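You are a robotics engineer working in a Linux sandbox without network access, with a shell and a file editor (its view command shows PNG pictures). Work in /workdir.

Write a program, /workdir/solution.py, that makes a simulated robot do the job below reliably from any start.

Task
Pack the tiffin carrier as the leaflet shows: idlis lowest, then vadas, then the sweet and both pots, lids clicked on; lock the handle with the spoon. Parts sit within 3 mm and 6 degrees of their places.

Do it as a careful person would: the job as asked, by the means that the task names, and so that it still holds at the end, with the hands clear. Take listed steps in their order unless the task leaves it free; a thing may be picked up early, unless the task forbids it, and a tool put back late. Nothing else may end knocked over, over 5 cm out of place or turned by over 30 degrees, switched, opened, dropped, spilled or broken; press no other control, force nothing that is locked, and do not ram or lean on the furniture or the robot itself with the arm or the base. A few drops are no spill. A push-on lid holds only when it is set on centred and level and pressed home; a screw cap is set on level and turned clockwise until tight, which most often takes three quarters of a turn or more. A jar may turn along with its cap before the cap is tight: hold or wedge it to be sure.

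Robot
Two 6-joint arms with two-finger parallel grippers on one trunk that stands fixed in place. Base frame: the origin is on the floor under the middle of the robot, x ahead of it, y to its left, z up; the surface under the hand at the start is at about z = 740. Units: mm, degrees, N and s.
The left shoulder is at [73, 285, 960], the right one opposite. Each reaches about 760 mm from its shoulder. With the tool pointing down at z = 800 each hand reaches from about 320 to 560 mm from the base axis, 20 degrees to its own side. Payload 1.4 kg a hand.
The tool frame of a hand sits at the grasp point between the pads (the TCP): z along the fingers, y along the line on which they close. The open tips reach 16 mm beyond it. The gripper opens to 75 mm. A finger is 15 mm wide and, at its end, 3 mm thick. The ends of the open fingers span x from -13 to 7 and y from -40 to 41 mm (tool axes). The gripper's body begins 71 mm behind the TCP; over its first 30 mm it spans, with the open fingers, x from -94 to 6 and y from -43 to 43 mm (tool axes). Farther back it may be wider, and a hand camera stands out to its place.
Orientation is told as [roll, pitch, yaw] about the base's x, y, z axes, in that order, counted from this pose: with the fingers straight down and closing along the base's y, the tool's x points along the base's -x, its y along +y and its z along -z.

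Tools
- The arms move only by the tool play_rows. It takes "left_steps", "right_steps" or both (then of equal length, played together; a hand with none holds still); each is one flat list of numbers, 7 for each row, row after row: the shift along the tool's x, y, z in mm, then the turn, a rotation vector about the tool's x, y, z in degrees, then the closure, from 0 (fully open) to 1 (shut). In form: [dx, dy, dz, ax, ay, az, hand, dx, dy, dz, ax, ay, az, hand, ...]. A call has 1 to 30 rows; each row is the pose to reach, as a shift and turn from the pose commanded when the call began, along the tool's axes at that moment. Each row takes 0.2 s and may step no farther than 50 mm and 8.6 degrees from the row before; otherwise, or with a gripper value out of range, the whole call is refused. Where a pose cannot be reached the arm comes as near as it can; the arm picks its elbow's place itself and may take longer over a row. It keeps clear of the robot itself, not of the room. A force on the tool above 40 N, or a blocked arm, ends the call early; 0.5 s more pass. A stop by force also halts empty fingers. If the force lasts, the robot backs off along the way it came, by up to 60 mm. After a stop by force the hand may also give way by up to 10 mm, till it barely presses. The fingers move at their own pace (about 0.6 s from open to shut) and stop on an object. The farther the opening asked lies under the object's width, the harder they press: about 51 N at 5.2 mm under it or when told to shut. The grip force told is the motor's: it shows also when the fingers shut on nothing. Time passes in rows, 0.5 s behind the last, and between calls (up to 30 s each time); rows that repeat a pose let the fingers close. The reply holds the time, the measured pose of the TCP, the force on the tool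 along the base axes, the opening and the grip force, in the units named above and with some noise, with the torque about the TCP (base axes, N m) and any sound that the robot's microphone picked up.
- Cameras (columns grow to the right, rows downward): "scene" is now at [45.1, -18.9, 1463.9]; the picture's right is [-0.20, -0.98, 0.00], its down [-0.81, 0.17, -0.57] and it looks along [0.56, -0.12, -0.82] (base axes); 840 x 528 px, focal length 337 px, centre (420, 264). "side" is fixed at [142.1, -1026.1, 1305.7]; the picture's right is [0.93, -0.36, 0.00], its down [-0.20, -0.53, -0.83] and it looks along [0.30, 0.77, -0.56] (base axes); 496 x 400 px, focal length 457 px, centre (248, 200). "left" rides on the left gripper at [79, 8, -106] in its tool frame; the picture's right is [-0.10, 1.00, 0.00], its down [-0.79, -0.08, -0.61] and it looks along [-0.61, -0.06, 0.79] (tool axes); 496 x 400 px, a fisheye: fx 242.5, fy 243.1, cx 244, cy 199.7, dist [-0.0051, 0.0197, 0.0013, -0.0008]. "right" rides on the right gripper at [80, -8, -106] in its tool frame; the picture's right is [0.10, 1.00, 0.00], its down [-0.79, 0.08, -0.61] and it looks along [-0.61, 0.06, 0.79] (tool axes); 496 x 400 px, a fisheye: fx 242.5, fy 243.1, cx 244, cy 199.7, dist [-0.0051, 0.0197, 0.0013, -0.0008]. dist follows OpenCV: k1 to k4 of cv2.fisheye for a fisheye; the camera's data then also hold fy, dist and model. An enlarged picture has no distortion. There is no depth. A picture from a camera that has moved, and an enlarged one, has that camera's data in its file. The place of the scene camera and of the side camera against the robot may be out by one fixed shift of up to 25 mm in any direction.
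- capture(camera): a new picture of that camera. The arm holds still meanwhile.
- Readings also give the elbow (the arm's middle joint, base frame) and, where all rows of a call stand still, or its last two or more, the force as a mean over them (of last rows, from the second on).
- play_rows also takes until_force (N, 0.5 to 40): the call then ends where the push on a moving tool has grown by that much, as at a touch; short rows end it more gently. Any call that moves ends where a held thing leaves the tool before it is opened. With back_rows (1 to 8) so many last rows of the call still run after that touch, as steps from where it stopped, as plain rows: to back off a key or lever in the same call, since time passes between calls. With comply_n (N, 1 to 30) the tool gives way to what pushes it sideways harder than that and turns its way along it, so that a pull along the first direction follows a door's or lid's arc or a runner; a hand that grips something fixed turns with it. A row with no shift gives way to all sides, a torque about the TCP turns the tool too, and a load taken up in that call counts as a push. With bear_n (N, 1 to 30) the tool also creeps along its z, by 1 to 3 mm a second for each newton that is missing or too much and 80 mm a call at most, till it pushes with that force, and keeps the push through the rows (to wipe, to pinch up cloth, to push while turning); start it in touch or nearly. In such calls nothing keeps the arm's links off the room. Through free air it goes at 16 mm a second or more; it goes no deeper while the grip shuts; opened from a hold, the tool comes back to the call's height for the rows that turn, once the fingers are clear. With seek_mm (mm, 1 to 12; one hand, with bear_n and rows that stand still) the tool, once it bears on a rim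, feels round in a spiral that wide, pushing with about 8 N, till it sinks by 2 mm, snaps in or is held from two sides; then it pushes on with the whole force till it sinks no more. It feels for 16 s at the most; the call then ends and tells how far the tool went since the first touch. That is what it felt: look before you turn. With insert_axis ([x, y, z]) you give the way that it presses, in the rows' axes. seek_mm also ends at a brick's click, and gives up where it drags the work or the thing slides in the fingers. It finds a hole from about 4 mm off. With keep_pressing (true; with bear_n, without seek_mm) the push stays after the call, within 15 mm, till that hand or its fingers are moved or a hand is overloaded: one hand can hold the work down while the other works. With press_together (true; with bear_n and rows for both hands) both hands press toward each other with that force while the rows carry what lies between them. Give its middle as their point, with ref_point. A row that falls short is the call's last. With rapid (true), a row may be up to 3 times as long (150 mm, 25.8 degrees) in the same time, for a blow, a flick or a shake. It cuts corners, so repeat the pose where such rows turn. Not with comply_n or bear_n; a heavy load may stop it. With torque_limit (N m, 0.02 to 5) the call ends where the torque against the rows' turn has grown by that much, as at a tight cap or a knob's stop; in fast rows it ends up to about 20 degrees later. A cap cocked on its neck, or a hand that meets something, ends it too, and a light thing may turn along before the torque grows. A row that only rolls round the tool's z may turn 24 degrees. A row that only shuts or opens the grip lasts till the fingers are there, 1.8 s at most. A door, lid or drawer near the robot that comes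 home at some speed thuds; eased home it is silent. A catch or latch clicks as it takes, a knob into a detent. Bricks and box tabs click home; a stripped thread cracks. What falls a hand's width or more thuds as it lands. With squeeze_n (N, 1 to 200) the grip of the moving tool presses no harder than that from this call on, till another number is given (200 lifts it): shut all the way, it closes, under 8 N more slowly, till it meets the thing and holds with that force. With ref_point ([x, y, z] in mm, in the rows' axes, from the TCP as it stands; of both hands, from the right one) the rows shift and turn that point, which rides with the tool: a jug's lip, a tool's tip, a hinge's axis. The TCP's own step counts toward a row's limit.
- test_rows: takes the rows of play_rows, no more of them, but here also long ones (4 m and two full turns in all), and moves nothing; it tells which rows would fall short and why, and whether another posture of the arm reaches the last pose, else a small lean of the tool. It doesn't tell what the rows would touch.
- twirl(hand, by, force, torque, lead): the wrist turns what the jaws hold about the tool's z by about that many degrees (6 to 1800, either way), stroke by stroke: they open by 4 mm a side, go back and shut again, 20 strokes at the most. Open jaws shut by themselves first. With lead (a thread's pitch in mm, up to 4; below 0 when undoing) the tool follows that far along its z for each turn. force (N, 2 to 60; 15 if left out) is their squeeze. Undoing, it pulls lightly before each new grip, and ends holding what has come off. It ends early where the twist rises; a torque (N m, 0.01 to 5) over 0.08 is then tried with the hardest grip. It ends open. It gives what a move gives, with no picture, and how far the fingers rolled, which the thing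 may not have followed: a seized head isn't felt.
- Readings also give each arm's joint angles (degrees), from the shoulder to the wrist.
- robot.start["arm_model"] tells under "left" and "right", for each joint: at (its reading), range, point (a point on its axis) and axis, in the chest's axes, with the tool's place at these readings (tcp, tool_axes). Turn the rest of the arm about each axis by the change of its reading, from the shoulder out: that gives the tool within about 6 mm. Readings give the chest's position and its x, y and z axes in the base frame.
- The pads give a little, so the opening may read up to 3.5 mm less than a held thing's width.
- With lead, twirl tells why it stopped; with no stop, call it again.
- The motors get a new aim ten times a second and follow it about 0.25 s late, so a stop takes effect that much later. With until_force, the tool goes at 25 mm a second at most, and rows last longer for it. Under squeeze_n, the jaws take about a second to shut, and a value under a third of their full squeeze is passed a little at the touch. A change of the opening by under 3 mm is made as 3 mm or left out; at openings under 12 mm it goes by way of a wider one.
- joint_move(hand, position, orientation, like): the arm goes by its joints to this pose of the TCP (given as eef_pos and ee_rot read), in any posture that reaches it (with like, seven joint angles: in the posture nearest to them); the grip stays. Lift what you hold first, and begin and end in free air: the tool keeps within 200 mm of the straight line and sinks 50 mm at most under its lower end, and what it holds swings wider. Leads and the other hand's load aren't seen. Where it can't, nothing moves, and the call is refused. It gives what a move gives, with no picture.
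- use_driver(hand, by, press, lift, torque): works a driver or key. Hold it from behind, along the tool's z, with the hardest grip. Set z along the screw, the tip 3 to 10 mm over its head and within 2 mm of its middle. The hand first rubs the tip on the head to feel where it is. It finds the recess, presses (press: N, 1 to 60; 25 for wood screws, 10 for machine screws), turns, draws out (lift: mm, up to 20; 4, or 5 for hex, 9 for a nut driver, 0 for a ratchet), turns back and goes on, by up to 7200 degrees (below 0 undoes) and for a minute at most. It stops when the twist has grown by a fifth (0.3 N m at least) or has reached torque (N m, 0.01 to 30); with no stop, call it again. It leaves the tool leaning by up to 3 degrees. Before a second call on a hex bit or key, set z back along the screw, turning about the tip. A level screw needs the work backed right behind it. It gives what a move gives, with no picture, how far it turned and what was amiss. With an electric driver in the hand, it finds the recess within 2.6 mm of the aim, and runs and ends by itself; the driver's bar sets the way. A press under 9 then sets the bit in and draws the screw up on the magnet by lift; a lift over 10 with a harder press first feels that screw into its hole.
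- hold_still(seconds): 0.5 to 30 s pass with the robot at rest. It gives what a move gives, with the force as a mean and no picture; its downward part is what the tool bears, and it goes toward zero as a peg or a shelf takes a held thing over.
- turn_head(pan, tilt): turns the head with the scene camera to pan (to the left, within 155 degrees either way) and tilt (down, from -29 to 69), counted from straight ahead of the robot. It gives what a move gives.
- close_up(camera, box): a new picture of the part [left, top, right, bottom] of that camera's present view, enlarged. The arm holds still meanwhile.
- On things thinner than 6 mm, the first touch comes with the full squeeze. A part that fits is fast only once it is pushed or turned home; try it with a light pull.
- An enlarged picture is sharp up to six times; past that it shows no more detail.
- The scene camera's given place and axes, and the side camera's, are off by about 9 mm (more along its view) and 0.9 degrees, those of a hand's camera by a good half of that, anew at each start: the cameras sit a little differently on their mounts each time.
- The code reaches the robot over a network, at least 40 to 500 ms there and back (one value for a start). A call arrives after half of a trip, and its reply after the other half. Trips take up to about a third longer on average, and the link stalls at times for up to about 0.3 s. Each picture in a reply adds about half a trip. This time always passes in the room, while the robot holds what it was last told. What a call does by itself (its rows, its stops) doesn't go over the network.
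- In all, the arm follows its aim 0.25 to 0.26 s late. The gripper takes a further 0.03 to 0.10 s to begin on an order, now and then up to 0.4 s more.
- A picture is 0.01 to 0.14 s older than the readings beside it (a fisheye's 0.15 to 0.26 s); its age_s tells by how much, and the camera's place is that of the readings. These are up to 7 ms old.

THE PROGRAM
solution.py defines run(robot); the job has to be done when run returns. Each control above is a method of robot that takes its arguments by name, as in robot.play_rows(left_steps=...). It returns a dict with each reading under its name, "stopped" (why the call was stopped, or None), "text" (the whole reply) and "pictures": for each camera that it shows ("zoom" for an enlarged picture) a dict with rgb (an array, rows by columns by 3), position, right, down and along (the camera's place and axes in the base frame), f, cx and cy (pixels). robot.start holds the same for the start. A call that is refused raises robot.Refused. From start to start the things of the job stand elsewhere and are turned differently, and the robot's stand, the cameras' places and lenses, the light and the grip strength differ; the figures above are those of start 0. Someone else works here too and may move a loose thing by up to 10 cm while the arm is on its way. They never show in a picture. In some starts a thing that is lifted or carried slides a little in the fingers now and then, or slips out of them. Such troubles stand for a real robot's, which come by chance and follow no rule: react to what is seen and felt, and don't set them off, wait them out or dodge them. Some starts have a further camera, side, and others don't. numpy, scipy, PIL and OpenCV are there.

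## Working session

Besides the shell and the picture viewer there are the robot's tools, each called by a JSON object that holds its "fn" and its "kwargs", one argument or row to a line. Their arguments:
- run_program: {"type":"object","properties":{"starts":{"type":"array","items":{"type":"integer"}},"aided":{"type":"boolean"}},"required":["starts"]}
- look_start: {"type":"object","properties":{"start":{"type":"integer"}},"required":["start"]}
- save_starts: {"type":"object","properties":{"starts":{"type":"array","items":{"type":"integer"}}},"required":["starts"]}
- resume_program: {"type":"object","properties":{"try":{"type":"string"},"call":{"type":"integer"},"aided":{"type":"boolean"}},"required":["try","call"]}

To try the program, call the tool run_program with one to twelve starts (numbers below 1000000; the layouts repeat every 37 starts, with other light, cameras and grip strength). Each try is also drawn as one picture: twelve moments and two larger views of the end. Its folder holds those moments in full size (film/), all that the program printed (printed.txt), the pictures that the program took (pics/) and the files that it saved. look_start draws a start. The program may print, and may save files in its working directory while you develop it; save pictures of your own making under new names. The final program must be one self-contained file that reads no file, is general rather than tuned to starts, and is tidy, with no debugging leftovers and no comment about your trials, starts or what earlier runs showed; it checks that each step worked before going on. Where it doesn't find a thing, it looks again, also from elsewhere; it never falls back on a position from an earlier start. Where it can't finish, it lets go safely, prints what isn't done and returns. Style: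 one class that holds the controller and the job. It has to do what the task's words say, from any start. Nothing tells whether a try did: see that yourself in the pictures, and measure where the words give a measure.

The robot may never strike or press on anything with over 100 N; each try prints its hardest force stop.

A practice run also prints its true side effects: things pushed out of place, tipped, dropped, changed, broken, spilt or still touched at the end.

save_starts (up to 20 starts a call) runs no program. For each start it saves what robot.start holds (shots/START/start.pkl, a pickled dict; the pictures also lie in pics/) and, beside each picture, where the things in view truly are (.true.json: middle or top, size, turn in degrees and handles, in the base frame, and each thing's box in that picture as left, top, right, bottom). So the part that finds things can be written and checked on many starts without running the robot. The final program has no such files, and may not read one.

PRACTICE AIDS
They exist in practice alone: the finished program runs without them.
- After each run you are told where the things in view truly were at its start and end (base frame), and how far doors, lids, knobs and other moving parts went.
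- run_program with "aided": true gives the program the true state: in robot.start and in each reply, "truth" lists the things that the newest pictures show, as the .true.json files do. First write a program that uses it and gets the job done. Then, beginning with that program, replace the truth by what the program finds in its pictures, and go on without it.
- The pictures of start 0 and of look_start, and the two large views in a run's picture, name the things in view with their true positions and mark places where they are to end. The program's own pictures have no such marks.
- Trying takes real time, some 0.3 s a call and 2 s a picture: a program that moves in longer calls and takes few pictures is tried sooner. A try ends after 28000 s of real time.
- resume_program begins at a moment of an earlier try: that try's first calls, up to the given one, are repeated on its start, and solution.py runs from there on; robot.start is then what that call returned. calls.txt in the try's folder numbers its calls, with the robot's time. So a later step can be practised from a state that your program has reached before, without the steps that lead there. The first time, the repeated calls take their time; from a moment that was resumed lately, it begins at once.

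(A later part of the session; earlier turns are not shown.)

View /workdir/runs/039_start42/film.png

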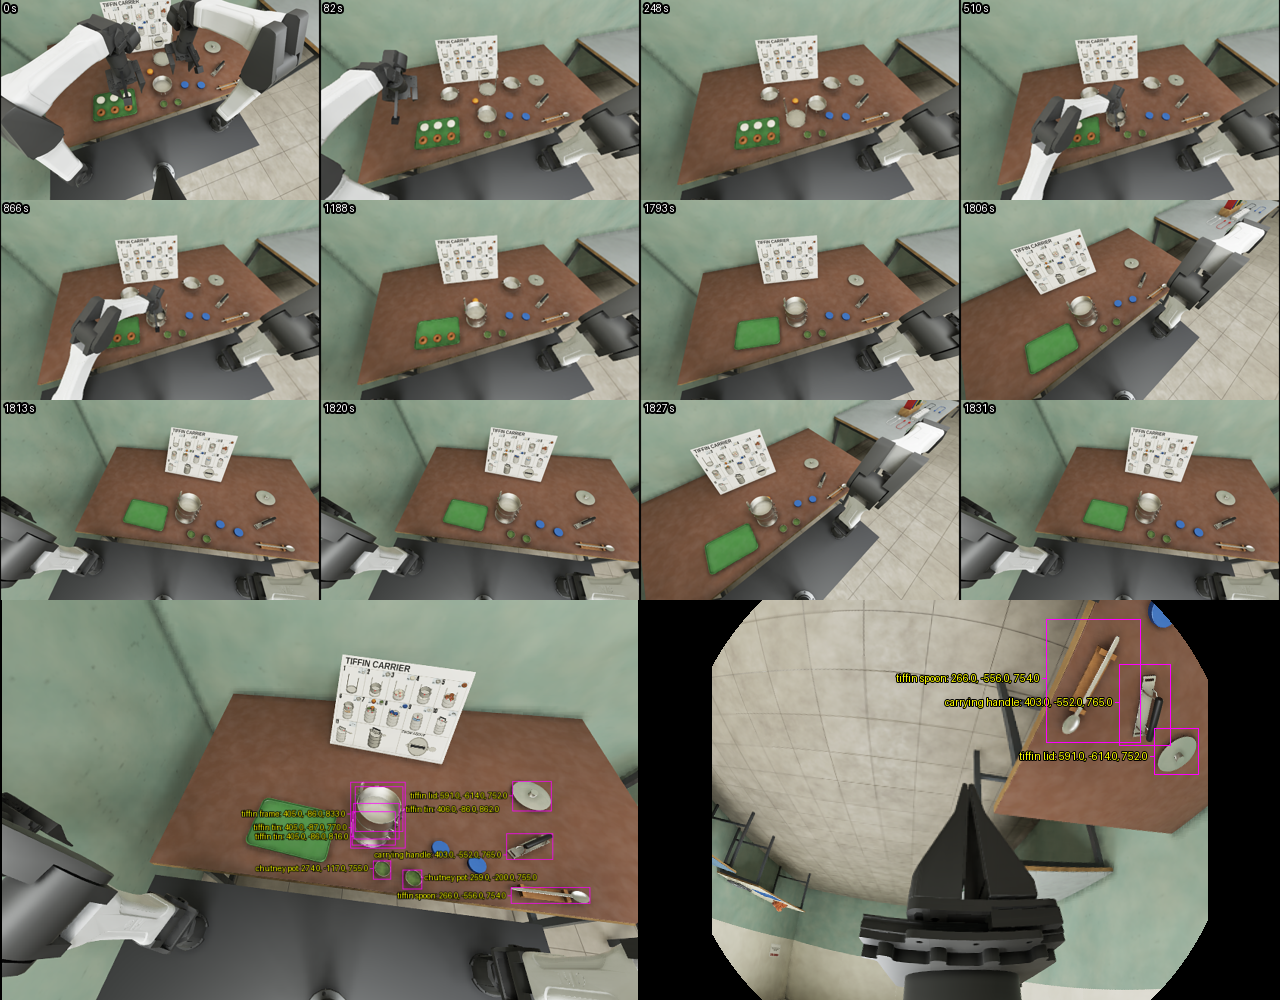

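View /workdir/runs/039_start43/film.png

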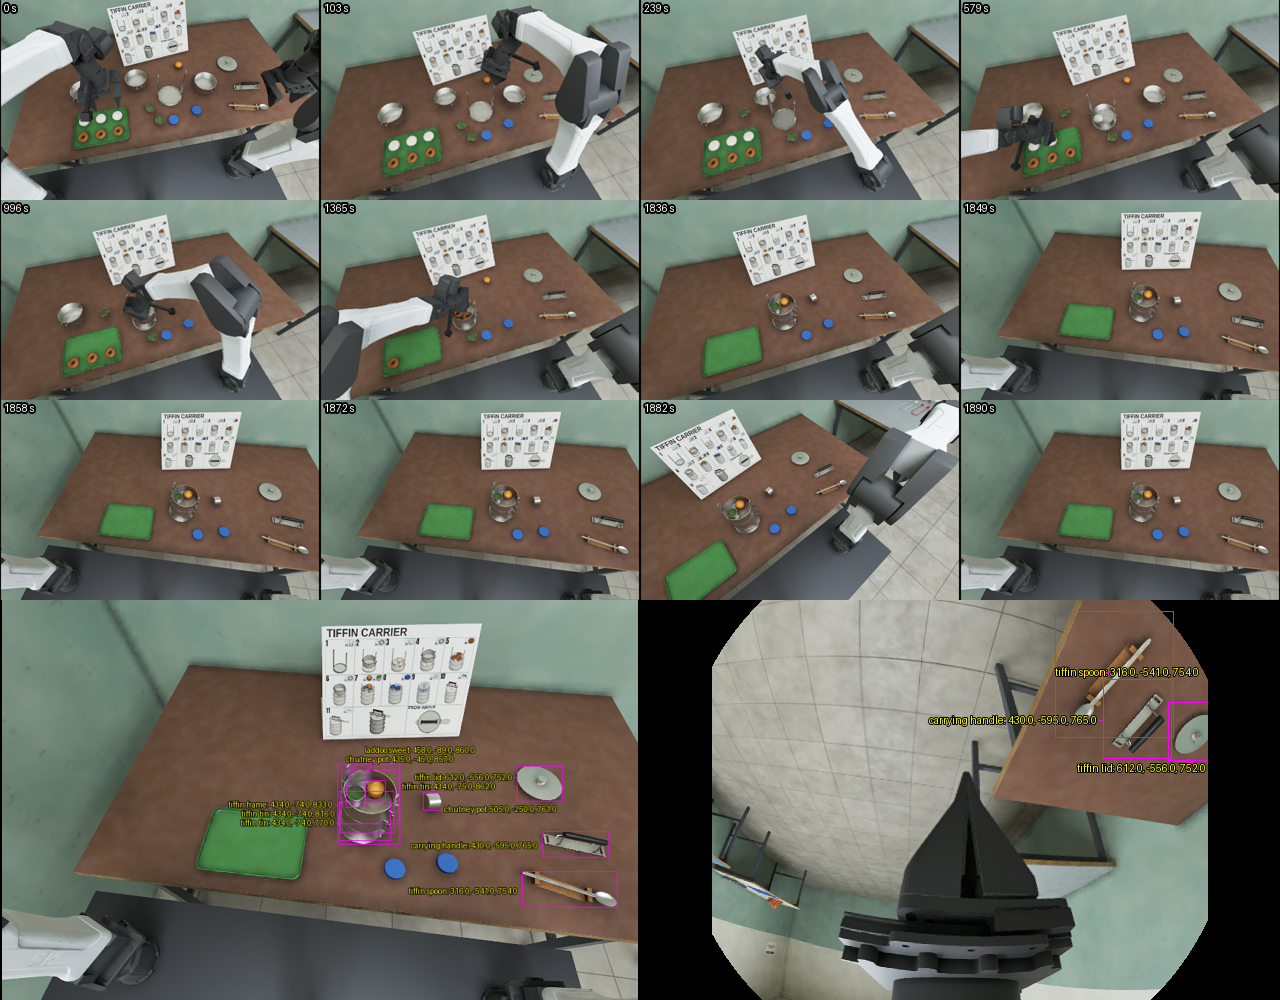

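```bash
cd /workdir; cat src/h_look.py; cat src/e_survey.py
```

```text
    # ------------------------------------------------------------ looking

    def picture(self, camera, centre=None, half=0.0):
        """A picture for which the camera stood still."""
        for _ in range(3):
            lens = self.snapshot(camera, centre, half)
            if camera not in HANDS or np.abs(to_vector(inverse(camera_pose(lens)) @ self.reading(camera) @ self.mounts[camera])
                                             / [4, 4, 4, 0.45, 0.45, 0.45]).max() < 1:
                break
            self.note("moving", camera)
            self.send(camera, [self.command[camera]] * 2, {})
        return smoothed(lens)

    def snapshot(self, camera, centre, half):
        """A whole picture, or one enlarged to half millimetres round a point."""
        if centre is None:
            return self.robot.capture(camera=camera)["pictures"][camera]
        whole, point = self.lenses[camera], moved(inverse(self.cameras[camera].pose), centre)
        size = np.array(whole["rgb"].shape[1::-1], float)
        reach = np.clip(half * whole["f"] / np.linalg.norm(point), size[1] / 12, 0.36 * size[1])
        reach = reach * np.array([size[0] / size[1] if camera == "scene" else 1, 1])
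        middle = np.clip(project(whole, point)[0], reach + 1, size - reach - 1)
        return self.robot.close_up(camera=camera, box=np.r_[middle - reach, middle + reach].tolist())["pictures"]["zoom"]

    def screens(self, camera):
        """The solids that can hide things, in a camera's axes."""
        into = inverse(self.cameras[camera].pose)
        planes = [moved_planes(into @ arm.pose, gripper_planes(arm.gap)) for arm in self.arms.values()]
        planes += [moved_planes(into @ thing.pose, thing.shape.planes) for thing in self.things
                   if thing not in self.disregarded and np.linalg.norm(thing.position - self.cameras[camera].position) < (
                       2000 if camera == "scene" else 520)]
        return np.concatenate(planes)

    def measure(self, camera, lens, body, shape, screens, least=0.42):
        """Matches one shape in a picture and takes in the result, if it is convincing.

        Where a thing fits poorly, tries whether it has been nudged or has slid in the fingers.
        """
        eye = self.cameras[camera]

        def attempt():
            fit = match(lens, shape, inverse(eye.pose) @ body.pose, self.world.spread(body, eye), screens)
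            return fit if fit and fit.line.share > 0.22 and fit.score > least and fit.surprise < 36 else None

        best = attempt()
        if body.kind and (best is None or best.score < 0.62 or best.surprise > 14):
            known, held = self.world.covariance.copy(), body in self.held.values()
            slide = 2.5 if body.parent in self.tins else 6
            self.world.loosen(self.frame if body in self.tins else body,
                              [3, 3, 6, 4, 4, 5] if held else [slide, slide, 0.2, 0.1, 0.1, 5])
            wider = attempt()
            if (wider and wider.line.share > 0.6 * held
                    and wider.score > (max(best.score + 0.08 * (best.surprise < 14), 0.5) if best else 0.55)):
                best = wider
            else:
                self.world.covariance = known
        if best:
            self.world.update(body, eye, best.change, best.information)
        return best

    def look(self, camera, things, centre=None, half=0.0, least=0.42):
        """Takes a picture and measures these things in it, in turn; returns those that were found."""
        lens, screens = self.picture(camera, centre, half), self.screens(camera)
        return [thing for thing in things if self.measure(camera, lens, thing, thing.shape, screens, least)]

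    def look_at(self, camera, thing, least=0.42):
        """Looks closely at one thing; returns whether it is there."""
        middle = moved(thing.pose, 0.5 * thing.shape.height * UP)
        doubt = np.sqrt(np.trace(self.world.spread(thing, self.cameras[camera])[:3, :3]))
        half = np.hypot(thing.shape.radius, 0.5 * thing.shape.height) + 22 + 2 * doubt
        lens, screens = self.picture(camera, middle, half), self.screens(camera)
        if not self.measure(camera, lens, thing, thing.shape, screens, least):
            return False
        if thing.shape.spun and thing.parent is None:
            yaw, gain = best_turn(lens, thing.shape, inverse(self.cameras[camera].pose) @ thing.pose)
            if abs(yaw) > 5 and gain > 0.06:
                self.world.rename(thing, pose(yaw=yaw))
                self.world.loosen(thing, [2, 2, 0, 0, 0, 3])
                self.measure(camera, lens, thing, thing.shape, screens)
        return True

    def loose(self, *kinds):
        """The things of these kinds that are not yet packed."""
        return [thing for thing in self.things if thing.kind in kinds and thing.parent is None]

    def rest_on(self, thing, support, height, within=0.3):
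        """Takes in that a thing stands level at this height on the table (None) or on another thing."""
        local = thing.pose if support is None else inverse(support.pose) @ thing.pose
        self.world.constrain(thing, support, pose(np.r_[local[:2, 3], height], yaw=heading(local[:, 0])),
                             [self.FREE, self.FREE, within, within / 2, within / 2, self.FREE])

    def turn_head(self, pan, tilt):
        self.take_in(self.robot.turn_head(pan=pan, tilt=tilt))
        self.lenses["scene"] = self.picture("scene")
        self.world.put(self.cameras["scene"], camera_pose(self.lenses["scene"]), [14, 14, 14, 0.8, 0.8, 0.8])

    def sightings(self, kinds):
        """Finds things of these kinds on the table, each place once, the surest first."""
        eye = self.cameras["scene"].pose
        self.view = PlanView(self.picture("scene"), eye)
        zooms, trials = [], []
        for kind, shape in [(kind, SHAPES[kind]) for kind in kinds] + [("handle", TOPPLED_HANDLE)] * ("handle" in kinds):
            spare = 5 - shape.count if kind in ("tin", "lid", "frame") else 3 * (kind in ("handle", "spoon"))
            for score, T in self.view.candidates(shape.mark, shape.count + spare):
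                if not shape.grips:
                    trials.append((2 + score, kind, shape, T, None))
                    continue
                T = raised(T, {"spoon": 11, "idli": 4, "vada": 4}.get(kind, 0))
                middle = moved(T, shape.mark.height * UP)
                zoom = next((lens for at, lens in zooms if np.linalg.norm(project(lens, moved(inverse(eye), middle))
                                                                        - at) < 120), None)
                if zoom is None:
                    zoom = self.picture("scene", middle, 200)
                    zooms.append((project(zoom, moved(inverse(eye), middle)), zoom))
                fit, T = recognise(zoom, eye, shape, T)
                if fit > 0.4 and not (self.tins and np.linalg.norm((T[:3, 3] - self.frame.position)[:2]) < 75):
                    trials.append((fit + 0.3 * score, kind, shape, T, zoom))
        found = []
        for _, kind, shape, T, zoom in sorted(trials, key=lambda trial: -trial[0]):
            room = shape.count - sum(thing.kind == kind and thing.parent is not None for thing in self.things)
            sight = unit(T[:3, 3] + shape.mark.height * UP - eye[:3, 3])
            if sum(kind == other.kind for other in found) < room and all(
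                    np.linalg.norm(sight - other.sight) > 0.025 or not (zoom and other.zoom) for other in found):
                found.append(SimpleNamespace(kind=kind, shape=shape, pose=T, zoom=zoom, sight=sight))
        return found

    def survey(self, kinds):
        """Brings the list of things up to date with the head camera; returns the things it saw."""
        for hand in HANDS:
            self.park(hand)
        eye, seen = self.cameras["scene"], []
        sightings = self.sightings(kinds)
        apart = lambda thing, found: np.linalg.norm((thing.position - found.pose[:3, 3])[:2])
        for found in sorted(sightings, key=lambda found: min((apart(t, found) for t in self.loose(found.kind)), default=0)):
            known = [thing for thing in self.loose(found.kind) if thing not in seen]
            thing = min(known, key=lambda thing: apart(thing, found), default=None)
            if thing is None:
                thing = self.world.add(Body(found.pose, kind=found.kind), np.ones(6))
                self.things.append(thing)
            seen.append(thing)
            if known and found.zoom is None:
                continue
            thing.shape = found.shape if thing.kind == "handle" else thing.shape
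            self.world.put(thing, inverse(eye.pose) @ found.pose, [8, 8, 8, 2, 2, 3], eye)
            self.world.attach(thing, None)
            self.stand(thing)
            if found.zoom is not None:
                self.measure("scene", found.zoom, thing, thing.shape, ())
        return seen

    def stand(self, thing):
        """Takes in at what height a loose thing stands: on the table, on the tray or on the spoon's rest."""
        height = 0.0
        for below in self.loose("tray", "rest"):
            local = moved(inverse(below.pose), thing.position)
            if below is not thing and (np.abs(local[:2]) < below.shape.footprint[:, :2].max(0)).all():
                height = {"tray": 4.0, "rest": 11.0}[below.kind]
        if thing.kind == "spoon" and not self.loose("rest"):
            height = 11.0
        self.rest_on(thing, None, TABLE + height, 0.6 if height else 0.25)

    def find_all(self):
        """Finds every thing of the job, from other places of the head if need be."""
        kinds = sorted((kind for kind, shape in SHAPES.items() if shape.count), key=lambda kind: bool(SHAPES[kind].grips))
        for pan, tilt in self.HEAD_POSES:
            self.turn_head(pan, tilt)
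            self.survey(kinds)
            missing = [kind for kind in kinds if len(self.loose(kind)) < SHAPES[kind].count]
            if not missing:
                self.frame = self.loose("frame")[0]
                rest = self.world.add(Body(self.loose("spoon")[0].pose @ pose((17, 0, -11)), kind="rest"), np.zeros(6))
                self.things.append(rest)
                return
        raise Trouble("did not find: " + ", ".join(missing))

    def find_again(self, thing):
        alike = ("tin", "lid") if self.tins else ("tin", "lid", "frame")
        kinds = alike if thing.kind in alike else (thing.kind,)
        for attempt, (pan, tilt) in enumerate(self.HEAD_POSES):
            if attempt:
                self.turn_head(pan, tilt)
            if thing in self.survey(kinds):
                return
        raise Trouble(f"lost the {thing.kind}")

    def find_stack(self):
        """Finds the frame with its tins again, should it have been moved."""
        for hand in HANDS:
            self.park(hand)
        top = ([self.tins[-1]] + [thing for thing in self.things if thing.kind == "lid" and thing.parent])[-1]
        for doubt in (0, 35):
            self.world.loosen(self.frame, [doubt, doubt, 0, 0, 0, 0])
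            if self.look_at("scene", top) and self.look_at("scene", self.frame):
                return
        raise Trouble("lost the carrier")

    def viewpoint(self, hand, centre, ways, distances, avoid=np.zeros((0, 3))):
        """The tool pose with most room from which the camera sees a point along one of these ways."""
        points, mount, options = np.vstack([self.obstacles(hand), avoid]), self.cameras[hand].local, []
        azimuth = heading(centre - SHOULDER[hand])
        for way, distance, off_axis, yaw in product(ways, distances, (6, 18), range(-90, 91, 15)):
            sight, across = turn(1, -off_axis) @ UP, along(azimuth + yaw + 90)
            R = Rotation.align_vectors([unit(way), across], [sight, (0, 1, 0)], [np.inf, 1])[0].as_matrix()
            T = pose(centre - distance * unit(way) - R @ mount[:3, 3], R)
            options.append((0.03 * abs(yaw) + 0.02 * distance + 0.01 * strayed(self.arms[hand].pose, T), T))
        best, best_value = None, -np.inf
        for cost, T in sorted(options, key=lambda option: option[0]):
            room = min(self.clearance(hand, T, self.arms[hand].gap, points), 25) if 25 - cost > best_value else 0
            if room > 8 and room - cost > best_value:
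                best, best_value = T, room - cost
        if best is None:
            raise Trouble(f"no place for the {hand} camera to look from")
        return best

    def calibrate(self, hand):
        """Learns how the camera sits on the hand and how far the joints are off their readings."""
        arm, inward = self.arms[hand], -20 if hand == "left" else 10
        self.make_way(hand)
        for i, (swing, yaw, tilt, side) in enumerate(((0, 0, 12, 0), (0, 55, 24, 0), (0, -55, 24, 0), (10, 0, 30, 20))):
            polar = [inward + swing, 340 + 2 * tilt, 35, yaw, tilt, side]
            self.travel(hand, shifted(from_polar(polar), SHOULDER[hand]))
            if i < 3:
                self.set_gap(hand, (18, 45, 72)[i])
                lens = self.picture(hand, moved(arm.pose, [-8, 0, -5]), 30 + 0.8 * arm.gap)
                self.measure(hand, lens, arm, finger_outline(arm.gap), (), least=0.5)
            near = [thing for thing in self.things if thing.shape.grips
                    and np.linalg.norm(thing.position - self.cameras[hand].position) < 520]
            rank = {"tin": 0, "lid": 0, "cap": 1, "laddoo": 1, "frame": 1, "handle": 2}
            self.look(hand, sorted(near, key=lambda thing: rank.get(thing.kind, 3)))


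# ---------------------------------------------------------------- finding things in the head camera's picture

TABLE_COLOUR = np.array([128.0, 84.0, 64.0])
PALETTE = (("table", (128, 84, 64)), ("table", (84, 58, 44)), ("steel", (205, 208, 195)), ("steel", (140, 142, 126)),
           ("steel", (165, 150, 130)), ("black", (36, 35, 32)), ("black", (58, 58, 54)), ("blue", (52, 106, 190)),
           ("green", (62, 128, 58)), ("chutney", (78, 104, 46)), ("orange", (236, 160, 52)), ("orange", (205, 132, 36)),
           ("fried", (160, 92, 40)), ("fried", (178, 120, 66)))
ALIKE = {"green": ("green", "chutney"), "chutney": ("green", "chutney")}


def hues(rgb):
    """Colours as hue first and brightness second."""
    return np.log(np.asarray(rgb, np.float32) + 6) @ np.float32([[1, 0, 0], [-1, -1, 0.4], [0, 1, 0]])


class PlanView:
    """A picture of the table, sorted into colours and redrawn from straight above."""
    CELL, LOW, HIGH = 3.0, np.array([150.0, -900.0]), np.array([1050.0, 560.0])

    def __init__(self, lens, camera):
        self.lens, self.camera = lens, camera
        self.cells = np.stack(np.meshgrid(*map(np.arange, self.LOW, self.HIGH, [self.CELL] * 2), indexing="ij"), -1)
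        middle = (np.abs(self.cells - [520, -150]) < [180, 420]).all(-1)
        table = np.median(self.redrawn(lens["image"], 0)[middle], axis=0)
        colours = hues(lens["image"] * (TABLE_COLOUR / np.maximum(table, 1)))
        self.nearest = np.linalg.norm(colours[:, :, None] - hues([rgb for _, rgb in PALETTE]), axis=3).argmin(2)
        labels, _ = ndimage.label(ndimage.binary_opening(self.layer("table", 0) > 0.5, iterations=2))
        top = np.argwhere(labels == np.bincount(labels[middle], minlength=2)[1:].argmax() + 1)[:, ::-1]
        self.top = np.zeros(middle.shape, np.uint8)
        if len(top):
            cv2.fillConvexPoly(self.top, cv2.convexHull(top.astype(np.int32)), 1)

    def redrawn(self, image, height):
        points = np.c_[self.cells.reshape(-1, 2), np.full(self.cells[..., 0].size, TABLE + height)]
        pixels = project(self.lens, moved(inverse(self.camera), points)).reshape(self.cells.shape)
        return cv2.remap(image, (pixels - 0.5).astype(np.float32), None, cv2.INTER_LINEAR)

    def layer(self, colour, height):
        wanted = np.array([name in ALIKE.get(colour, (colour,)) for name, _ in PALETTE], np.float32)
        return self.redrawn(wanted[self.nearest], height)

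    def space(self, things, edge=True):
        """A function that tells how far points lie from these things and from the table's edge."""
        free = self.top.copy() if edge else np.ones_like(self.top)
        for thing in things:
            corners = (moved(thing.pose, thing.shape.footprint)[:, :2] - self.LOW)[:, ::-1] / self.CELL
            cv2.fillConvexPoly(free, corners.round().astype(np.int32), 0)
        distance = cv2.distanceTransform(free, cv2.DIST_L2, 5) * self.CELL
        return lambda points: ndimage.map_coordinates(
            distance, ((np.atleast_2d(points)[:, :2] - self.LOW) / self.CELL).T, order=1)

    def stencil(self, mark, yaw):
        """Weights that count a colour inside a mark's patches and against it round them."""
        half = int(max(np.hypot(*patch[:, :2].T).max() for patch in mark.patches) / self.CELL) + 7
        inside, ignored = np.zeros((2,) + (2 * half + 1,) * 2, np.uint8)
        for canvas, patches in ((inside, mark.patches), (ignored, mark.ignored)):
            for patch in patches:
                corners = (patch @ turn(2, yaw).T)[:, 1::-1] / self.CELL + half
                cv2.fillConvexPoly(canvas, (corners * 16).round().astype(np.int32), 1, shift=4)
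        away = cv2.distanceTransform(1 - inside, cv2.DIST_L2, 3) * self.CELL
        ring = (away > 5) & (away < 16) & (ignored == 0)
        return (inside / inside.sum() - ring / ring.sum()).astype(np.float32)

    def candidates(self, mark, count):
        """The places where a mark fits best, as (score, pose on the table)."""
        layer = self.layer(mark.colour, mark.height)
        best, best_yaw = np.zeros_like(layer), np.zeros_like(layer)
        for yaw in mark.yaws:
            scores = cv2.filter2D(layer, -1, self.stencil(mark, yaw), borderType=cv2.BORDER_CONSTANT)
            best, best_yaw = np.maximum(best, scores), np.where(scores > best, yaw, best_yaw)
        best *= cv2.distanceTransform(np.pad(self.top, 1), cv2.DIST_L2, 3)[1:-1, 1:-1] * self.CELL > mark.inland
        peaks = np.argwhere((best == ndimage.maximum_filter(best, 13)) & (best > 0.25))
        found = []
        for cell in sorted(map(tuple, peaks), key=lambda cell: -best[cell]):
            if len(found) < count and all(np.linalg.norm(self.cells[cell] - T[:2, 3]) > 35 for _, T in found):
                found.append((best[cell], pose(np.r_[self.cells[cell], TABLE], yaw=best_yaw[cell])))
        return found


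def best_turn(lens, shape, T):
    """The turn about its own axis with which a shape at T (camera's axes) fits best, and the gain by it."""
    yaws = np.arange(0, shape.period, 3.0)
    scores = [glance(lens, shape, T @ pose(yaw=yaw)) for yaw in yaws]
    return wrap(yaws[np.argmax(scores)], shape.period), max(scores) - scores[0]


def recognise(lens, camera, shape, T):
    """Tries a shape at about this pose in an enlarged picture; returns how well it fits, and its pose."""
    for turned in (0.1, 4.0) if shape.spun else (4.0,):
        fit = match(lens, shape, inverse(camera) @ T, np.diag(np.square([6, 6, 7, 0.6, 0.6, turned])), ())
        if fit is None:
            return 0.0, T
        T = T @ from_vector(fit.change)
        if turned < 1:
            T = T @ pose(yaw=best_turn(lens, shape, inverse(camera) @ T)[0])
    return fit.score - 0.01 * (fit.change[2] / 7) ** 2, T
```

```bash
cd /workdir; for f in runs/03[3-9]*/log.txt; do grep -B3 -A2 "slipped out" $f | cut -c1-230 | sed "s|^|$(basename $(dirname $f)) |"; done | grep -v "^.* --$" | head -90
```

```text
033_start49   #697 taken True in hand off [1.6 -0.1 0.9 -0.1 0.4 -0.0]
033_start49    #698 STOPPED play_rows: stopped in row 7 (right hand): the held thing left the tool; the commanded pose is now the measured one
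033_start49    #698 TEXT stopped in row 7 (right hand): the held thing left the tool; the commanded pose is now the measured one
033_start49    TROUBLE the pot slipped out of the fingers @ travel/travel/play/send/send/check_hold
033_start49 the first pot: the pot slipped out of the fingers
033_start49   #699 RECOVER 1
033_start49       #702 travel right to [-85 255 50 0 16 0] miss 2.1
033_start55       #234 reach left 2.1>1.0 in 3 off [0.5 -0.2 -1.3] lead [1.2 -1.3 0.4 -0.3 -0.1 0.1] F [0.2 0.2 -0.5]
033_start55    #235 STOPPED play_rows: stopped in row 8 (left hand): the held thing left the tool; the commanded pose is now the measured one
033_start55    #235 TEXT stopped in row 8 (left hand): the held thing left the tool; the commanded pose is now the measured one
033_start55    TROUBLE the idli slipped out of the fingers @ feel/glide/play/send/send/check_hold
033_start55 the second idli: the idli slipped out of the fingers
033_start55   #236 RECOVER 1
033_start55       #239 travel left to [70 255 50 0 16 0] miss 1.7
033_start55       ~338 l idli1 ok1 sc 0.77 sh 0.38 su 2 ch [0.1 0.3 -0.1 0.2 0.0 0.1] pr [0.4 0.2 0.4]
033_start55    #339 STOPPED play_rows: stopped in row 14 (left hand): the held thing left the tool; the commanded pose is now the measured one
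033_start55    #339 TEXT stopped in row 14 (left hand): the held thing left the tool; the commanded pose is now the measured one
033_start55    TROUBLE the idli slipped out of the fingers @ feel/glide/play/send/send/check_hold
033_start55 the third idli: the idli slipped out of the fingers
033_start55   #340 RECOVER 2
033_start55       #344 travel left to [70 255 50 0 16 0] miss 2.1
036_start93   #928 taken True in hand off [0.7 -0.4 0.4 -0.4 -0.1 0.1]
036_start93    #929 STOPPED play_rows: stopped in row 1 (right hand): the held thing left the tool; the commanded pose is now the measured one
036_start93    #929 TEXT stopped in row 1 (right hand): the held thing left the tool; the commanded pose is now the measured one
036_start93    TROUBLE the handle slipped out of the fingers @ travel/travel/play/send/send/check_hold
036_start93 the handle: the handle slipped out of the fingers
036_start93   #930 RECOVER 1
036_start93       #933 travel right to [-85 255 50 0 16 0] miss 1.3
039_start42       #227 gap left 0 {'squeeze_n': 1.5} -> 46.6 F 3.3
039_start42    #228 STOPPED play_rows: stopped in row 4 (left hand): the held thing left the tool; the commanded pose is now the measured one
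039_start42    #228 TEXT stopped in row 4 (left hand): the held thing left the tool; the commanded pose is now the measured one
039_start42    TROUBLE the idli slipped out of the fingers @ lift_clear/glide/play/send/send/check_hold
039_start42 the second idli: the idli slipped out of the fingers
039_start42   #229 RECOVER 1
039_start42       #232 travel left to [70 255 50 0 16 0] miss 3.0
039_start42   #707 taken True in hand off [-1.3 -0.5 1.0 -0.5 0.3 0.4]
039_start42    #708 STOPPED play_rows: stopped in row 7 (right hand): the held thing left the tool; the commanded pose is now the measured one
039_start42    #708 TEXT stopped in row 7 (right hand): the held thing left the tool; the commanded pose is now the measured one
039_start42    TROUBLE the laddoo slipped out of the fingers @ travel/travel/play/send/send/check_hold
039_start42 the sweet: the laddoo slipped out of the fingers
039_start42   #709 RECOVER 2
039_start42       #712 travel right to [-85 255 50 0 16 0] miss 1.4
039_start43   #594 taken True in hand off [-0.3 -1.2 1.7 -1.8 -0.7 -0.0]
039_start43    #595 STOPPED play_rows: stopped in row 5 (left hand): the held thing left the tool; the commanded pose is now the measured one
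039_start43    #595 TEXT stopped in row 5 (left hand): the held thing left the tool; the commanded pose is now the measured one
039_start43    TROUBLE the tin slipped out of the fingers @ travel/travel/play/send/send/check_hold
039_start43 the top tin: the tin slipped out of the fingers
039_start43   #596 RECOVER 1
039_start43       #599 travel left to [70 255 50 0 16 0] miss 0.7
039_start43   #747 taken True in hand off [-0.6 -0.1 -1.4 -0.1 0.0 0.0]
039_start43    #748 STOPPED play_rows: stopped in row 9 (right hand): the held thing left the tool; the commanded pose is now the measured one
039_start43    #748 TEXT stopped in row 9 (right hand): the held thing left the tool; the commanded pose is now the measured one
039_start43    TROUBLE the pot slipped out of the fingers @ travel/travel/play/send/send/check_hold
039_start43 the second pot: the pot slipped out of the fingers
039_start43   #749 RECOVER 2
039_start43       #752 travel right to [-85 255 50 0 16 0] miss 3.2
039_start46   #427 taken True in hand off [1.3 0.1 -0.6 -0.4 -2.6 0.4]
039_start46    #428 STOPPED play_rows: stopped in row 7 (left hand): the held thing left the tool; the commanded pose is now the measured one
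039_start46    #428 TEXT stopped in row 7 (left hand): the held thing left the tool; the commanded pose is now the measured one
039_start46    TROUBLE the vada slipped out of the fingers @ travel/travel/play/send/send/check_hold
039_start46 the first vada: the vada slipped out of the fingers
039_start46   #429 RECOVER 1
039_start46       #432 travel left to [70 255 50 0 16 0] miss 1.2
039_start46   #925 taken True in hand off [-0.2 -0.1 -0.8 0.1 0.2 -0.2]
039_start46    #926 STOPPED play_rows: stopped in row 8 (right hand): the held thing left the tool; the commanded pose is now the measured one
039_start46    #926 TEXT stopped in row 8 (right hand): the held thing left the tool; the commanded pose is now the measured one
039_start46    TROUBLE the lid slipped out of the fingers @ travel/travel/play/send/send/check_hold
039_start46 the carrier's lid: the lid slipped out of the fingers
039_start46   #927 RECOVER 2
039_start46       #930 travel right to [-85 255 50 0 16 0] miss 3.9
```

```bash
cd /workdir; cat dev/debug.py; ls runs/039_start43/pics | tail -30; cat src/d_match.py
```

```text
exec(open('/workdir/dev/core.py').read())
import traceback, builtins
_log=[None]
def print(*a,**k):
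    if _log[0] is None: builtins.print(*a,**k)
    else:
        k.pop('file',None); k['flush']=True; builtins.print(*a,file=_log[0],**k)
        if sys.exc_info()[0] not in (None,Trouble,RuntimeError): builtins.print('UNEXPECTED',traceback.format_exc(),file=_log[0],flush=True)
_TI=Trouble.__init__
def _ti(s,*a):
    _TI(s,*a)
    if _log[0] is not None: print('   TROUBLE',a[0],'@','/'.join(f.name for f in traceback.extract_stack()[-7:-1]))
Trouble.__init__=_ti
_match=match; LAST=[None,0]
def match(*a,**k):
    LAST[0]=_match(*a,**k); LAST[1]+=1; return LAST[0]
class Counter:
    """counts calls, keeps the newest truth"""
    def __init__(s,robot,n=0): s.r=robot; s.n=n; s.start=robot.start; s.Refused=robot.Refused; s.truth=robot.start.get('truth'); s.t=0; s.pics=0
    def __getattr__(s,name):
        f=getattr(s.r,name)
        def g(**k):
            s.n+=1
            r=f(**k)
            if r.get('truth'): s.truth=r['truth']
            s.t=r.get('time',s.t)
            if r.get('stopped'): print(f'   #{s.n} STOPPED {name}:',r['stopped'])
            for line in r.get('text','').split('\n'):
                if any(w in line.lower() for w in ('sound','click','snap','thud','heard','left the','slip','slid')): print(f'   #{s.n} TEXT',line[:300])
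            return r
        return g
def fmt(a,p=1): return '['+' '.join(f'{x:.{p}f}' for x in np.ravel(a))+']'
class Debug(TiffinPacker):
    def name(s,b):
        if b.kind is None: return 'fingers'
        return b.kind+str([t for t in s.things if t.kind==b.kind].index(b))
    def picture(s,camera,*a,**k):
        lens=super().picture(camera,*a,**k); lens['n']=s.robot.n; lens['over']=np.clip(lens['rgb'].astype(float),0,255).astype(np.uint8).copy(); return lens
    def measure(s,camera,lens,body,shape,screens,*a,**k):
        LAST[0]=None; sp=np.sqrt(np.diag(s.world.spread(body,s.cameras[camera])))
        Tc=inverse(s.cameras[camera].pose)@body.pose; pr=s.world.spread(body,s.cameras[camera]); LAST[1]=0
        r=super().measure(camera,lens,body,shape,screens,*a,**k); f=r or LAST[0]
        if f is not None and body.kind:
            os.makedirs('dbg',exist_ok=True); fn=f"dbg/{lens['n']}.pkl"
            with open(fn,'ab') as fh:
                if fh.tell()==0: pickle.dump({**{k:v for k,v in lens.items() if k not in('rgb','image','over')},'png':cv2.imencode('.png',lens['rgb'])[1]},fh)
                pickle.dump(dict(kind=body.kind,closed=body.shape is CLOSED_POT,T=Tc,prior=pr,screens=np.float32(screens),after=inverse(s.cameras[camera].pose)@body.pose,ok=r is not None,camera=camera),fh)
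        if f is not None:
            print(f"      ~{lens['n']} {camera[0]} {s.name(body)} {'ok' if r else 'REJ'}{LAST[1]} sc {f.score:.2f} sh {f.line.share:.2f} su {f.surprise:.0f} ch {fmt(f.change)} pr {fmt(sp[:3])}")
            if 'over' in lens:
                draw(lens['over'],f,r is not None); os.makedirs('dbg',exist_ok=True)
                Image.fromarray(lens['over']).save(f"dbg/{lens['n']}.jpg",quality=90)
        return r
    def note(s,*a):
        print(f'   #{s.robot.n} NOTE',*[fmt(x,2) if isinstance(x,np.ndarray) else (f'{x:.2f}' if isinstance(x,float) else x) for x in a],flush=True)
    def send(s,hand,aims,options,alarms=0):
        n=s.robot.n; r=super().send(hand,aims,options,alarms)
        with open('moves.pkl','ab') as f: pickle.dump(dict(n=s.robot.n,calls=s.robot.n-n,hand=hand,aims=np.array([joints_for(shifted(a,-SHOULDER[hand])) for a in aims]),read=s.arms[hand].read.copy(),cmd=joints_for(shifted(s.command[hand],-SHOULDER[hand])),ok=r and not alarms,options=options,load=s.held[hand] and s.held[hand].kind,F=s.reply[hand+'_wrist_force'],joints=s.reply.get(hand+'_joint angles'),t=s.robot.t),f)
        return r
    def reach(s,hand,T,*a,**k):
        n=s.robot.n; m0=s.miss(hand,T); r=super().reach(hand,T,*a,**k)
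        if s.robot.n>n: print(f'      #{s.robot.n} reach {hand} {m0:.1f}>{r:.1f} in {s.robot.n-n} off {fmt((T-s.arms[hand].pose)[:3,3])} lead {fmt(s.lead[hand])} F {fmt(s.reply[hand+"_wrist_force"])}')
        return r
    def set_gap(s,hand,gap,**o):
        super().set_gap(hand,gap,**o); print(f"      #{s.robot.n} gap {hand} {gap:.0f} {o} -> {s.arms[hand].gap} F {s.reply[hand+'_finger_force']}")
    def take(s,thing,way):
        P=to_polar(way.grip); print(f"  #{s.robot.n} TAKE {s.name(thing)} {way.hand} tilt {P[4]:.0f} side {P[5]:.0f} room {way.take_room:.0f}/{way.put_room:.0f} at {fmt(thing.position,0)}",flush=True)
        r=super().take(thing,way); print(f"  #{s.robot.n} taken {r}"+(f" in hand off {fmt(to_vector(inverse(inverse(way.grip))@thing.local))}" if r else ''),flush=True); return r
    def travel(s,hand,goal,**k):
        n=s.robot.n; super().travel(hand,goal,**k); print(f"      #{s.robot.n} travel {hand} to {fmt(to_polar(shifted(goal,-SHOULDER[hand])),0)} miss {s.miss(hand,goal):.1f}")
    def report(s,rel=True):
        T=s.robot.truth or []
        f=[t for t in T if t['name']=='tiffin frame']
        for t in s.things:
            c=[x for x in T if KIND.get(x['name'])==t.kind]
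            mid=moved(t.pose,[0,0,t.shape.height/2]); d=''
            if c:
                x=min(c,key=lambda x:np.linalg.norm(np.array(x['centre'])-mid)); e=mid-np.array(x['centre'])
                if np.linalg.norm(e)<60: d=fmt(e)+(f" yaw {wrap(heading(t.pose[:,0])-x['yaw'],min(t.shape.period,180)):.1f}" if t.shape.period else '')
            print('     ',s.name(t),fmt(t.position),f'{heading(t.pose[:,0]):.0f}',d)
        for h in HANDS: print('     ',h,'offsets',fmt(s.arms[h].errors[:6]),'shoulder',fmt(to_vector(s.arms[h].parent.local)-np.r_[SHOULDER[h],0,0,0]),'cam',fmt(to_vector(inverse(s.mounts[h])@s.cameras[h].local)))
    def in_frame(s):
        T=s.robot.truth or []; f=[t for t in T if t['name']=='tiffin frame']
        if not f: return
        yaw=heading(s.frame.pose[:,0]); yaw+=wrap(f[0]['yaw']-yaw,180)
        F=inverse(pose(np.r_[f[0]['centre'][:2],TABLE],yaw=yaw))
        print('   TRUE in frame:',' '.join(f"{KIND.get(t['name'],t['name'])}{fmt(moved(F,t['centre']))}y{wrap(t['yaw']-yaw,180):.0f}t{t['tilt']:.0f}" for t in T if np.linalg.norm(moved(F,t['centre'])[:2])<70))
    def recover(s):
        s.nrec=getattr(s,'nrec',0)+1; print(f'  #{s.robot.n} RECOVER {s.nrec}'); pickle.dump((s.robot.n,-1,s),open(f'ckrec{s.nrec}.pkl','wb')); s.in_frame(); super().recover()
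    def __getstate__(s):
        return {k:v for k,v in s.__dict__.items() if k not in ('robot','fields')}
def _body_state(s): return {**{k:v for k,v in s.__dict__.items() if k!='shape'},'closed':s.shape is CLOSED_POT,'toppled':s.shape is TOPPLED_HANDLE}
def _body_set(s,d): s.__dict__.update(d); s.shape=CLOSED_POT if d.get('closed') else TOPPLED_HANDLE if d.get('toppled') else SHAPES.get(s.kind)
Body.__getstate__=_body_state; Body.__setstate__=_body_set
import types
_mod=types.ModuleType('tiffin_dev'); sys.modules['tiffin_dev']=_mod
for _c in (Body,Arm,Estimate,PlanView,Debug): _c.__module__='tiffin_dev'; setattr(_mod,_c.__name__,_c)
def load(path,robot=None):
    n,k,J=pickle.load(open(path,'rb')); J.fields=DistanceField(FINGER,1.5),DistanceField(PALM+CAMERA_ARM,3.0)
    for a in ('frame_place','current','fallen','confirmed'): J.__dict__.setdefault(a,None)
    J.__dict__.setdefault('tried',[]); J.__dict__.setdefault('body_margin',0.)
    for a in ('bare_lead','grips','homes','allowances'): J.__dict__.setdefault(a,{})
    J.__dict__.setdefault('snapped',False); J.__dict__.setdefault('adrift',set()); J.__dict__.setdefault('reserved',[]); J.__dict__.setdefault('disregarded',J.__dict__.get('buried'))
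    if robot is not None: J.robot=Counter(robot,n)
    return k,J
def debug_run(robot,resume=None,until=99,extra=None,tries=5,nofood=(),foodonly=(),nopots=()):
    Debug.TRIES=tries; me=int(os.getcwd().split('start')[-1].split('_')[0])
    if me in foodonly: until=11
    _log[0]=open('log.txt','w')
    first,J=(0,Debug(Counter(robot))) if resume is None else load('/workdir/runs/'+resume,robot)
    t0=time.time()
    try:
        for k,(name,step) in enumerate(J.steps()):
            if k<first or (me in nofood and k in (4,5,6,8,9,10)) or (me in nopots and k in (4,5,6,8,9,10,12,13,14,15,16)): continue
            pickle.dump((J.robot.n,k,J),open(f'ck{k}.pkl','wb'))
            if k>=until: break
            print(f'STEP {k} {name} call {J.robot.n} t {J.robot.t:.0f} real {time.time()-t0:.0f} cpu {time.process_time():.0f}',flush=True)
            if not J.attempt(name,step): raise RuntimeError('gave up at '+name)
            if k<2: J.report()
            else: J.in_frame()
        print(f'END call {J.robot.n} t {J.robot.t:.0f} real {time.time()-t0:.0f}')
        if extra: extra(J)
    except Exception as e:
        print(traceback.format_exc()); builtins.print('FAILED',repr(e)); pickle.dump((J.robot.n,-1,J),open('ckfail.pkl','wb'))
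859_zoom.json
859_zoom.png
860_zoom.json
860_zoom.png
861_zoom.json
861_zoom.png
862_zoom.json
862_zoom.png
863_scene.json
863_scene.png
864_zoom.json
864_zoom.png
865_zoom.json
865_zoom.png
867_scene.json
867_scene.png
868_scene.json
868_scene.png
869_zoom.json
869_zoom.png
870_zoom.json
870_zoom.png
872_scene.json
872_scene.png
873_scene.json
873_scene.png
874_zoom.json
874_zoom.png
875_zoom.json
875_zoom.png


# ---------------------------------------------------------------- matching outlines to pictures

def smoothed(picture):
    return dict(picture, image=cv2.GaussianBlur(picture["rgb"].astype(np.float32), (0, 0), 0.8))


def outline_points(shape, eye, count):
    """Points on a shape's outline as seen from eye: places, tangents, outward ways, tones, weights."""
    edges = shape.edges
    facing = (unit(eye - edges[:, :3]) * edges[:, 9:12]).sum(1)
    rows = [edges[(facing > 0.1) | ~edges[:, 9:12].any(1)]]
    for corners, tone, weight in shape.bodies:
        rays = corners - eye
        sight = unit(rays.mean(0))
        across = unit(np.cross(sight, (0.3, 0.5, 0.1)))
        flat = np.c_[rays @ across, rays @ np.cross(sight, across)] / np.maximum(rays @ sight, 1)[:, None]
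        ring = corners[cv2.convexHull((flat * 1000).astype(np.float32), returnPoints=False)[:, 0]]
        ends = np.roll(ring, -1, axis=0)
        outward = unit(np.cross(ends - ring, ring - eye))
        outward *= np.sign(((ring - corners.mean(0)) * outward).sum(1))[:, None]
        rows.append(np.c_[ring, ends, outward, np.tile(np.r_[0, 0, 0, tone, weight], (len(ring), 1))])
    rows = np.vstack(rows)
    if not len(rows):
        rows = edges
    ways = rows[:, 3:6] - rows[:, :3]
    lengths = np.linalg.norm(np.cross(ways, unit(rows[:, :3] - eye)), axis=1) * rows[:, 15] + 1e-6
    total = np.cumsum(lengths)
    at = (np.arange(count) + 0.5) / count * total[-1]
    i = np.searchsorted(total, at)
    share = 1 - (total[i] - at) / lengths[i]
    return np.c_[rows[i, :3] + share[:, None] * ways[i], unit(ways[i]), rows[i, 6:9], rows[i, 12:]]


def hides(solids, points):
    """Which of the solids (an array of half-space sets) stands before which point, all in a camera's axes."""
    solids = np.reshape(solids, (-1, PLANES, 4)).astype(np.float32)
    slope = (solids[..., :3].reshape(-1, 3) @ points.T.astype(np.float32)).reshape(-1, PLANES, len(points)) + 1e-6
    cut = -solids[..., 3:] / slope
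    enters, leaves = np.where(slope < 0, cut, 0).max(1), np.where(slope > 0, cut, 1).min(1)
    return np.minimum(leaves, 1 - 3 / np.linalg.norm(points, axis=1)) > enters


def outline_in_view(lens, shape, T, solids, count):
    """The visible outline of a shape at pose T in the camera's axes; solids are in these axes too."""
    rows = outline_points(shape, inverse(T)[:3, 3], count)
    points = moved(T, rows[:, :3])
    pixels = project(lens, points)
    height, width = lens["rgb"].shape[:2]
    seen = (pixels > 3).all(1) & (pixels < (width - 3, height - 3)).all(1) & (points[:, 2] > 15)
    if lens.get("model") == "fisheye":
        seen &= np.hypot(pixels[:, 0] - lens["cx"], pixels[:, 1] - lens["cy"]) < 1.08 * lens["f"]
    seen &= ~hides(solids, points).any(0)
    rows, points, pixels = rows[seen], points[seen], pixels[seen]
    slopes = np.stack([project(lens, points + 0.01 * axis) - pixels for axis in T[:3, :3].T], 2) * 100
    tangents = unit(np.einsum("nij,nj->ni", slopes, rows[:, 3:6]))
    normals = tangents[:, ::-1] * [1, -1]
    normals *= np.where(np.einsum("ni,nij,nj->n", normals, slopes, rows[:, 6:9]) < 0, -1, 1)[:, None]
    motion = np.concatenate([slopes, np.cross(rows[:, None, :3], slopes) * DEG], 2)
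    return SimpleNamespace(points=rows[:, :3], pixels=pixels, normals=normals, tangents=tangents,
                           tones=rows[:, 9:12], off_tone=shape.off_tone, motion=motion, share=len(rows) / count,
                           jacobian=np.einsum("ni,nij->nj", normals, motion),
                           scale=lens["f"] / np.linalg.norm(points, axis=1).mean() if len(rows) else 1.0)


def contrasts(fall, line, pick=slice(None)):
    """How much the colour falls off (fall is (n, m, 3)) as expected and in any way, each with its worth."""
    tones = line.tones[pick]
    return ((np.einsum("nmc,nc->nm", fall, tones), 1.0),
            (0.5 * np.linalg.norm(fall, axis=2), np.where(tones.any(1), line.off_tone, 1.0)[:, None]))


def edge_candidates(image, line, reach, keep=4):
    """For each outline point the best edges along its normal: their offsets and strengths."""
    offsets = np.arange(-reach - 2, reach + 3.0)
    rays = line.pixels[:, None] + offsets[None, :, None] * line.normals[:, None]
    profile = sum(sample(image, rays + k * line.tangents[:, None]) for k in (-1.5, 0, 1.5)) / 3
    strength, fine = 0, 0
    for g, worth in contrasts(-np.gradient(profile, axis=1), line):
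        before, here, after = g[:, 1:-3], g[:, 2:-2], g[:, 3:-1]
        peak = worth * ((here >= before) & (here > after) & (here > 0.8)) * here ** 2 / (here ** 2 + 12.0)
        shift = 0.5 * (after - before) / np.maximum(2 * here - before - after, 1e-6)
        strength, fine = np.maximum(peak, strength), np.where(peak > strength, offsets[2:-2] + shift, fine)
    best = np.argsort(-strength * (1.5 - np.abs(fine) / (reach + 1)), axis=1)[:, :keep]
    return np.take_along_axis(fine, best, 1), np.take_along_axis(strength, best, 1)


def likely_shifts(image, line, spread, keep):
    """Shifts of the whole outline in the picture, within three sigmas, where it fits best."""
    reach = 3 * np.sqrt(np.linalg.eigvalsh(spread)[-1])
    step = max(1.5, reach / 16)
    steps = np.arange(-np.ceil(reach / step), np.ceil(reach / step) + 1) * step
    shifts = np.stack(np.meshgrid(steps, steps), 2).reshape(-1, 2)
    smooth = cv2.GaussianBlur(image, (0, 0), 0.4 * step)
    pick = slice(None, None, max(1, len(line.pixels) // 90))
    at, across = line.pixels[pick, None] + shifts, 0.6 * step * line.normals[pick, None]
    fall = sample(smooth, at - across) - sample(smooth, at + across)
    score = np.max([worth * g / (np.abs(g) + 12) for g, worth in contrasts(fall, line, pick)], axis=0).mean(0)
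    score -= 0.006 * np.einsum("ni,ij,nj->n", shifts, np.linalg.inv(spread), shifts)
    grid = score.reshape(len(steps), -1)
    peaks = np.flatnonzero(grid == ndimage.maximum_filter(grid, 3))
    peaks = peaks[np.argsort(-score[peaks])][:keep]
    return shifts[peaks], step


def refine(lens, shape, T, prior, solids, change, width, count):
    """Fits a small change of the pose T to the edges, from a first guess that is good to width pixels.

    A seventh unknown lets the whole outline grow a little, as glare and shade make it do.
    """
    stiffness = np.linalg.inv(np.pad(prior, (0, 1)) + np.diag([0] * 6 + [shape.growth ** 2]))
    change = np.r_[change, 0]
    for stage in range(3):
        line = outline_in_view(lens, shape, T @ from_vector(change), solids, count)
        if len(line.pixels) < 12:
            return None
        finest = max(0.7, 0.22 * line.scale)
        width = max(width, finest)
        offsets, strengths = edge_candidates(lens["image"], line, int(2.5 * width + 3))
        noise = (0.4 + 0.16 * line.scale) ** 2 * max(1, len(offsets) / 16)
        start, J = change * ([1] * 6 + [0]), np.c_[line.jacobian, np.full(len(offsets), line.scale)]
        for sigma in np.geomspace(width, finest if stage == 2 else max(finest, width / 2.5), 7):
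            misses = offsets - (J @ (change - start))[:, None]
            odds = strengths * np.exp(-0.5 * (misses / sigma) ** 2)
            shares = odds / (odds.sum(1, keepdims=True) + 0.15)
            H = (J.T * shares.sum(1)) @ J / noise
            change = change + np.linalg.solve(H + stiffness, J.T @ (shares * misses).sum(1) / noise - stiffness @ change)
        width = sigma
    support = (strengths * np.exp(-0.5 * (misses / (1.5 * finest)) ** 2)).max(1)
    return SimpleNamespace(change=change[:6], score=support.mean(), line=line, support=support,
                           information=H[:6, :6] - np.outer(H[6, :6], H[6, :6]) / (H[6, 6] + stiffness[6, 6]),
                           surprise=change @ stiffness @ change)


def glance(lens, shape, T):
    """How well a shape fits just as it is posed."""
    line = outline_in_view(lens, shape, T, (), 220)
    if len(line.pixels) < 12:
        return 0.0
    offsets, strengths = edge_candidates(lens["image"], line, int(3 * line.scale) + 2)
    return (strengths * np.exp(-0.5 * (offsets / (0.5 + line.scale)) ** 2)).max(1).mean()


def match(lens, shape, T, prior, solids, count=220):
    """The best fit of a shape near the pose T (camera's axes), given that pose's covariance."""
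    if len(solids):
        outline = moved(T, outline_points(shape, inverse(T)[:3, 3], 60)[:, :3])
        solids = solids[hides(solids - [0, 0, 0, 6], outline).any(1)]
    line = outline_in_view(lens, shape, T, solids, count)
    if len(line.pixels) < 12:
        return None
    motion = line.motion.mean(0)
    spread = motion @ prior @ motion.T + 0.5 * np.eye(2)
    gain = prior @ motion.T @ np.linalg.inv(spread)
    rest = np.einsum("ni,ij,nj->n", line.jacobian, prior - gain @ motion @ prior, line.jacobian)
    shifts, step = likely_shifts(lens["image"], line, spread, 3)
    width = min(np.sqrt(rest.mean() + 0.5 * step ** 2), 14)
    fits = [refine(lens, shape, T, prior, solids, gain @ shift, width, count) for shift in shifts]
    return max(filter(None, fits), key=lambda fit: fit.score - 0.006 * fit.surprise, default=None)
```

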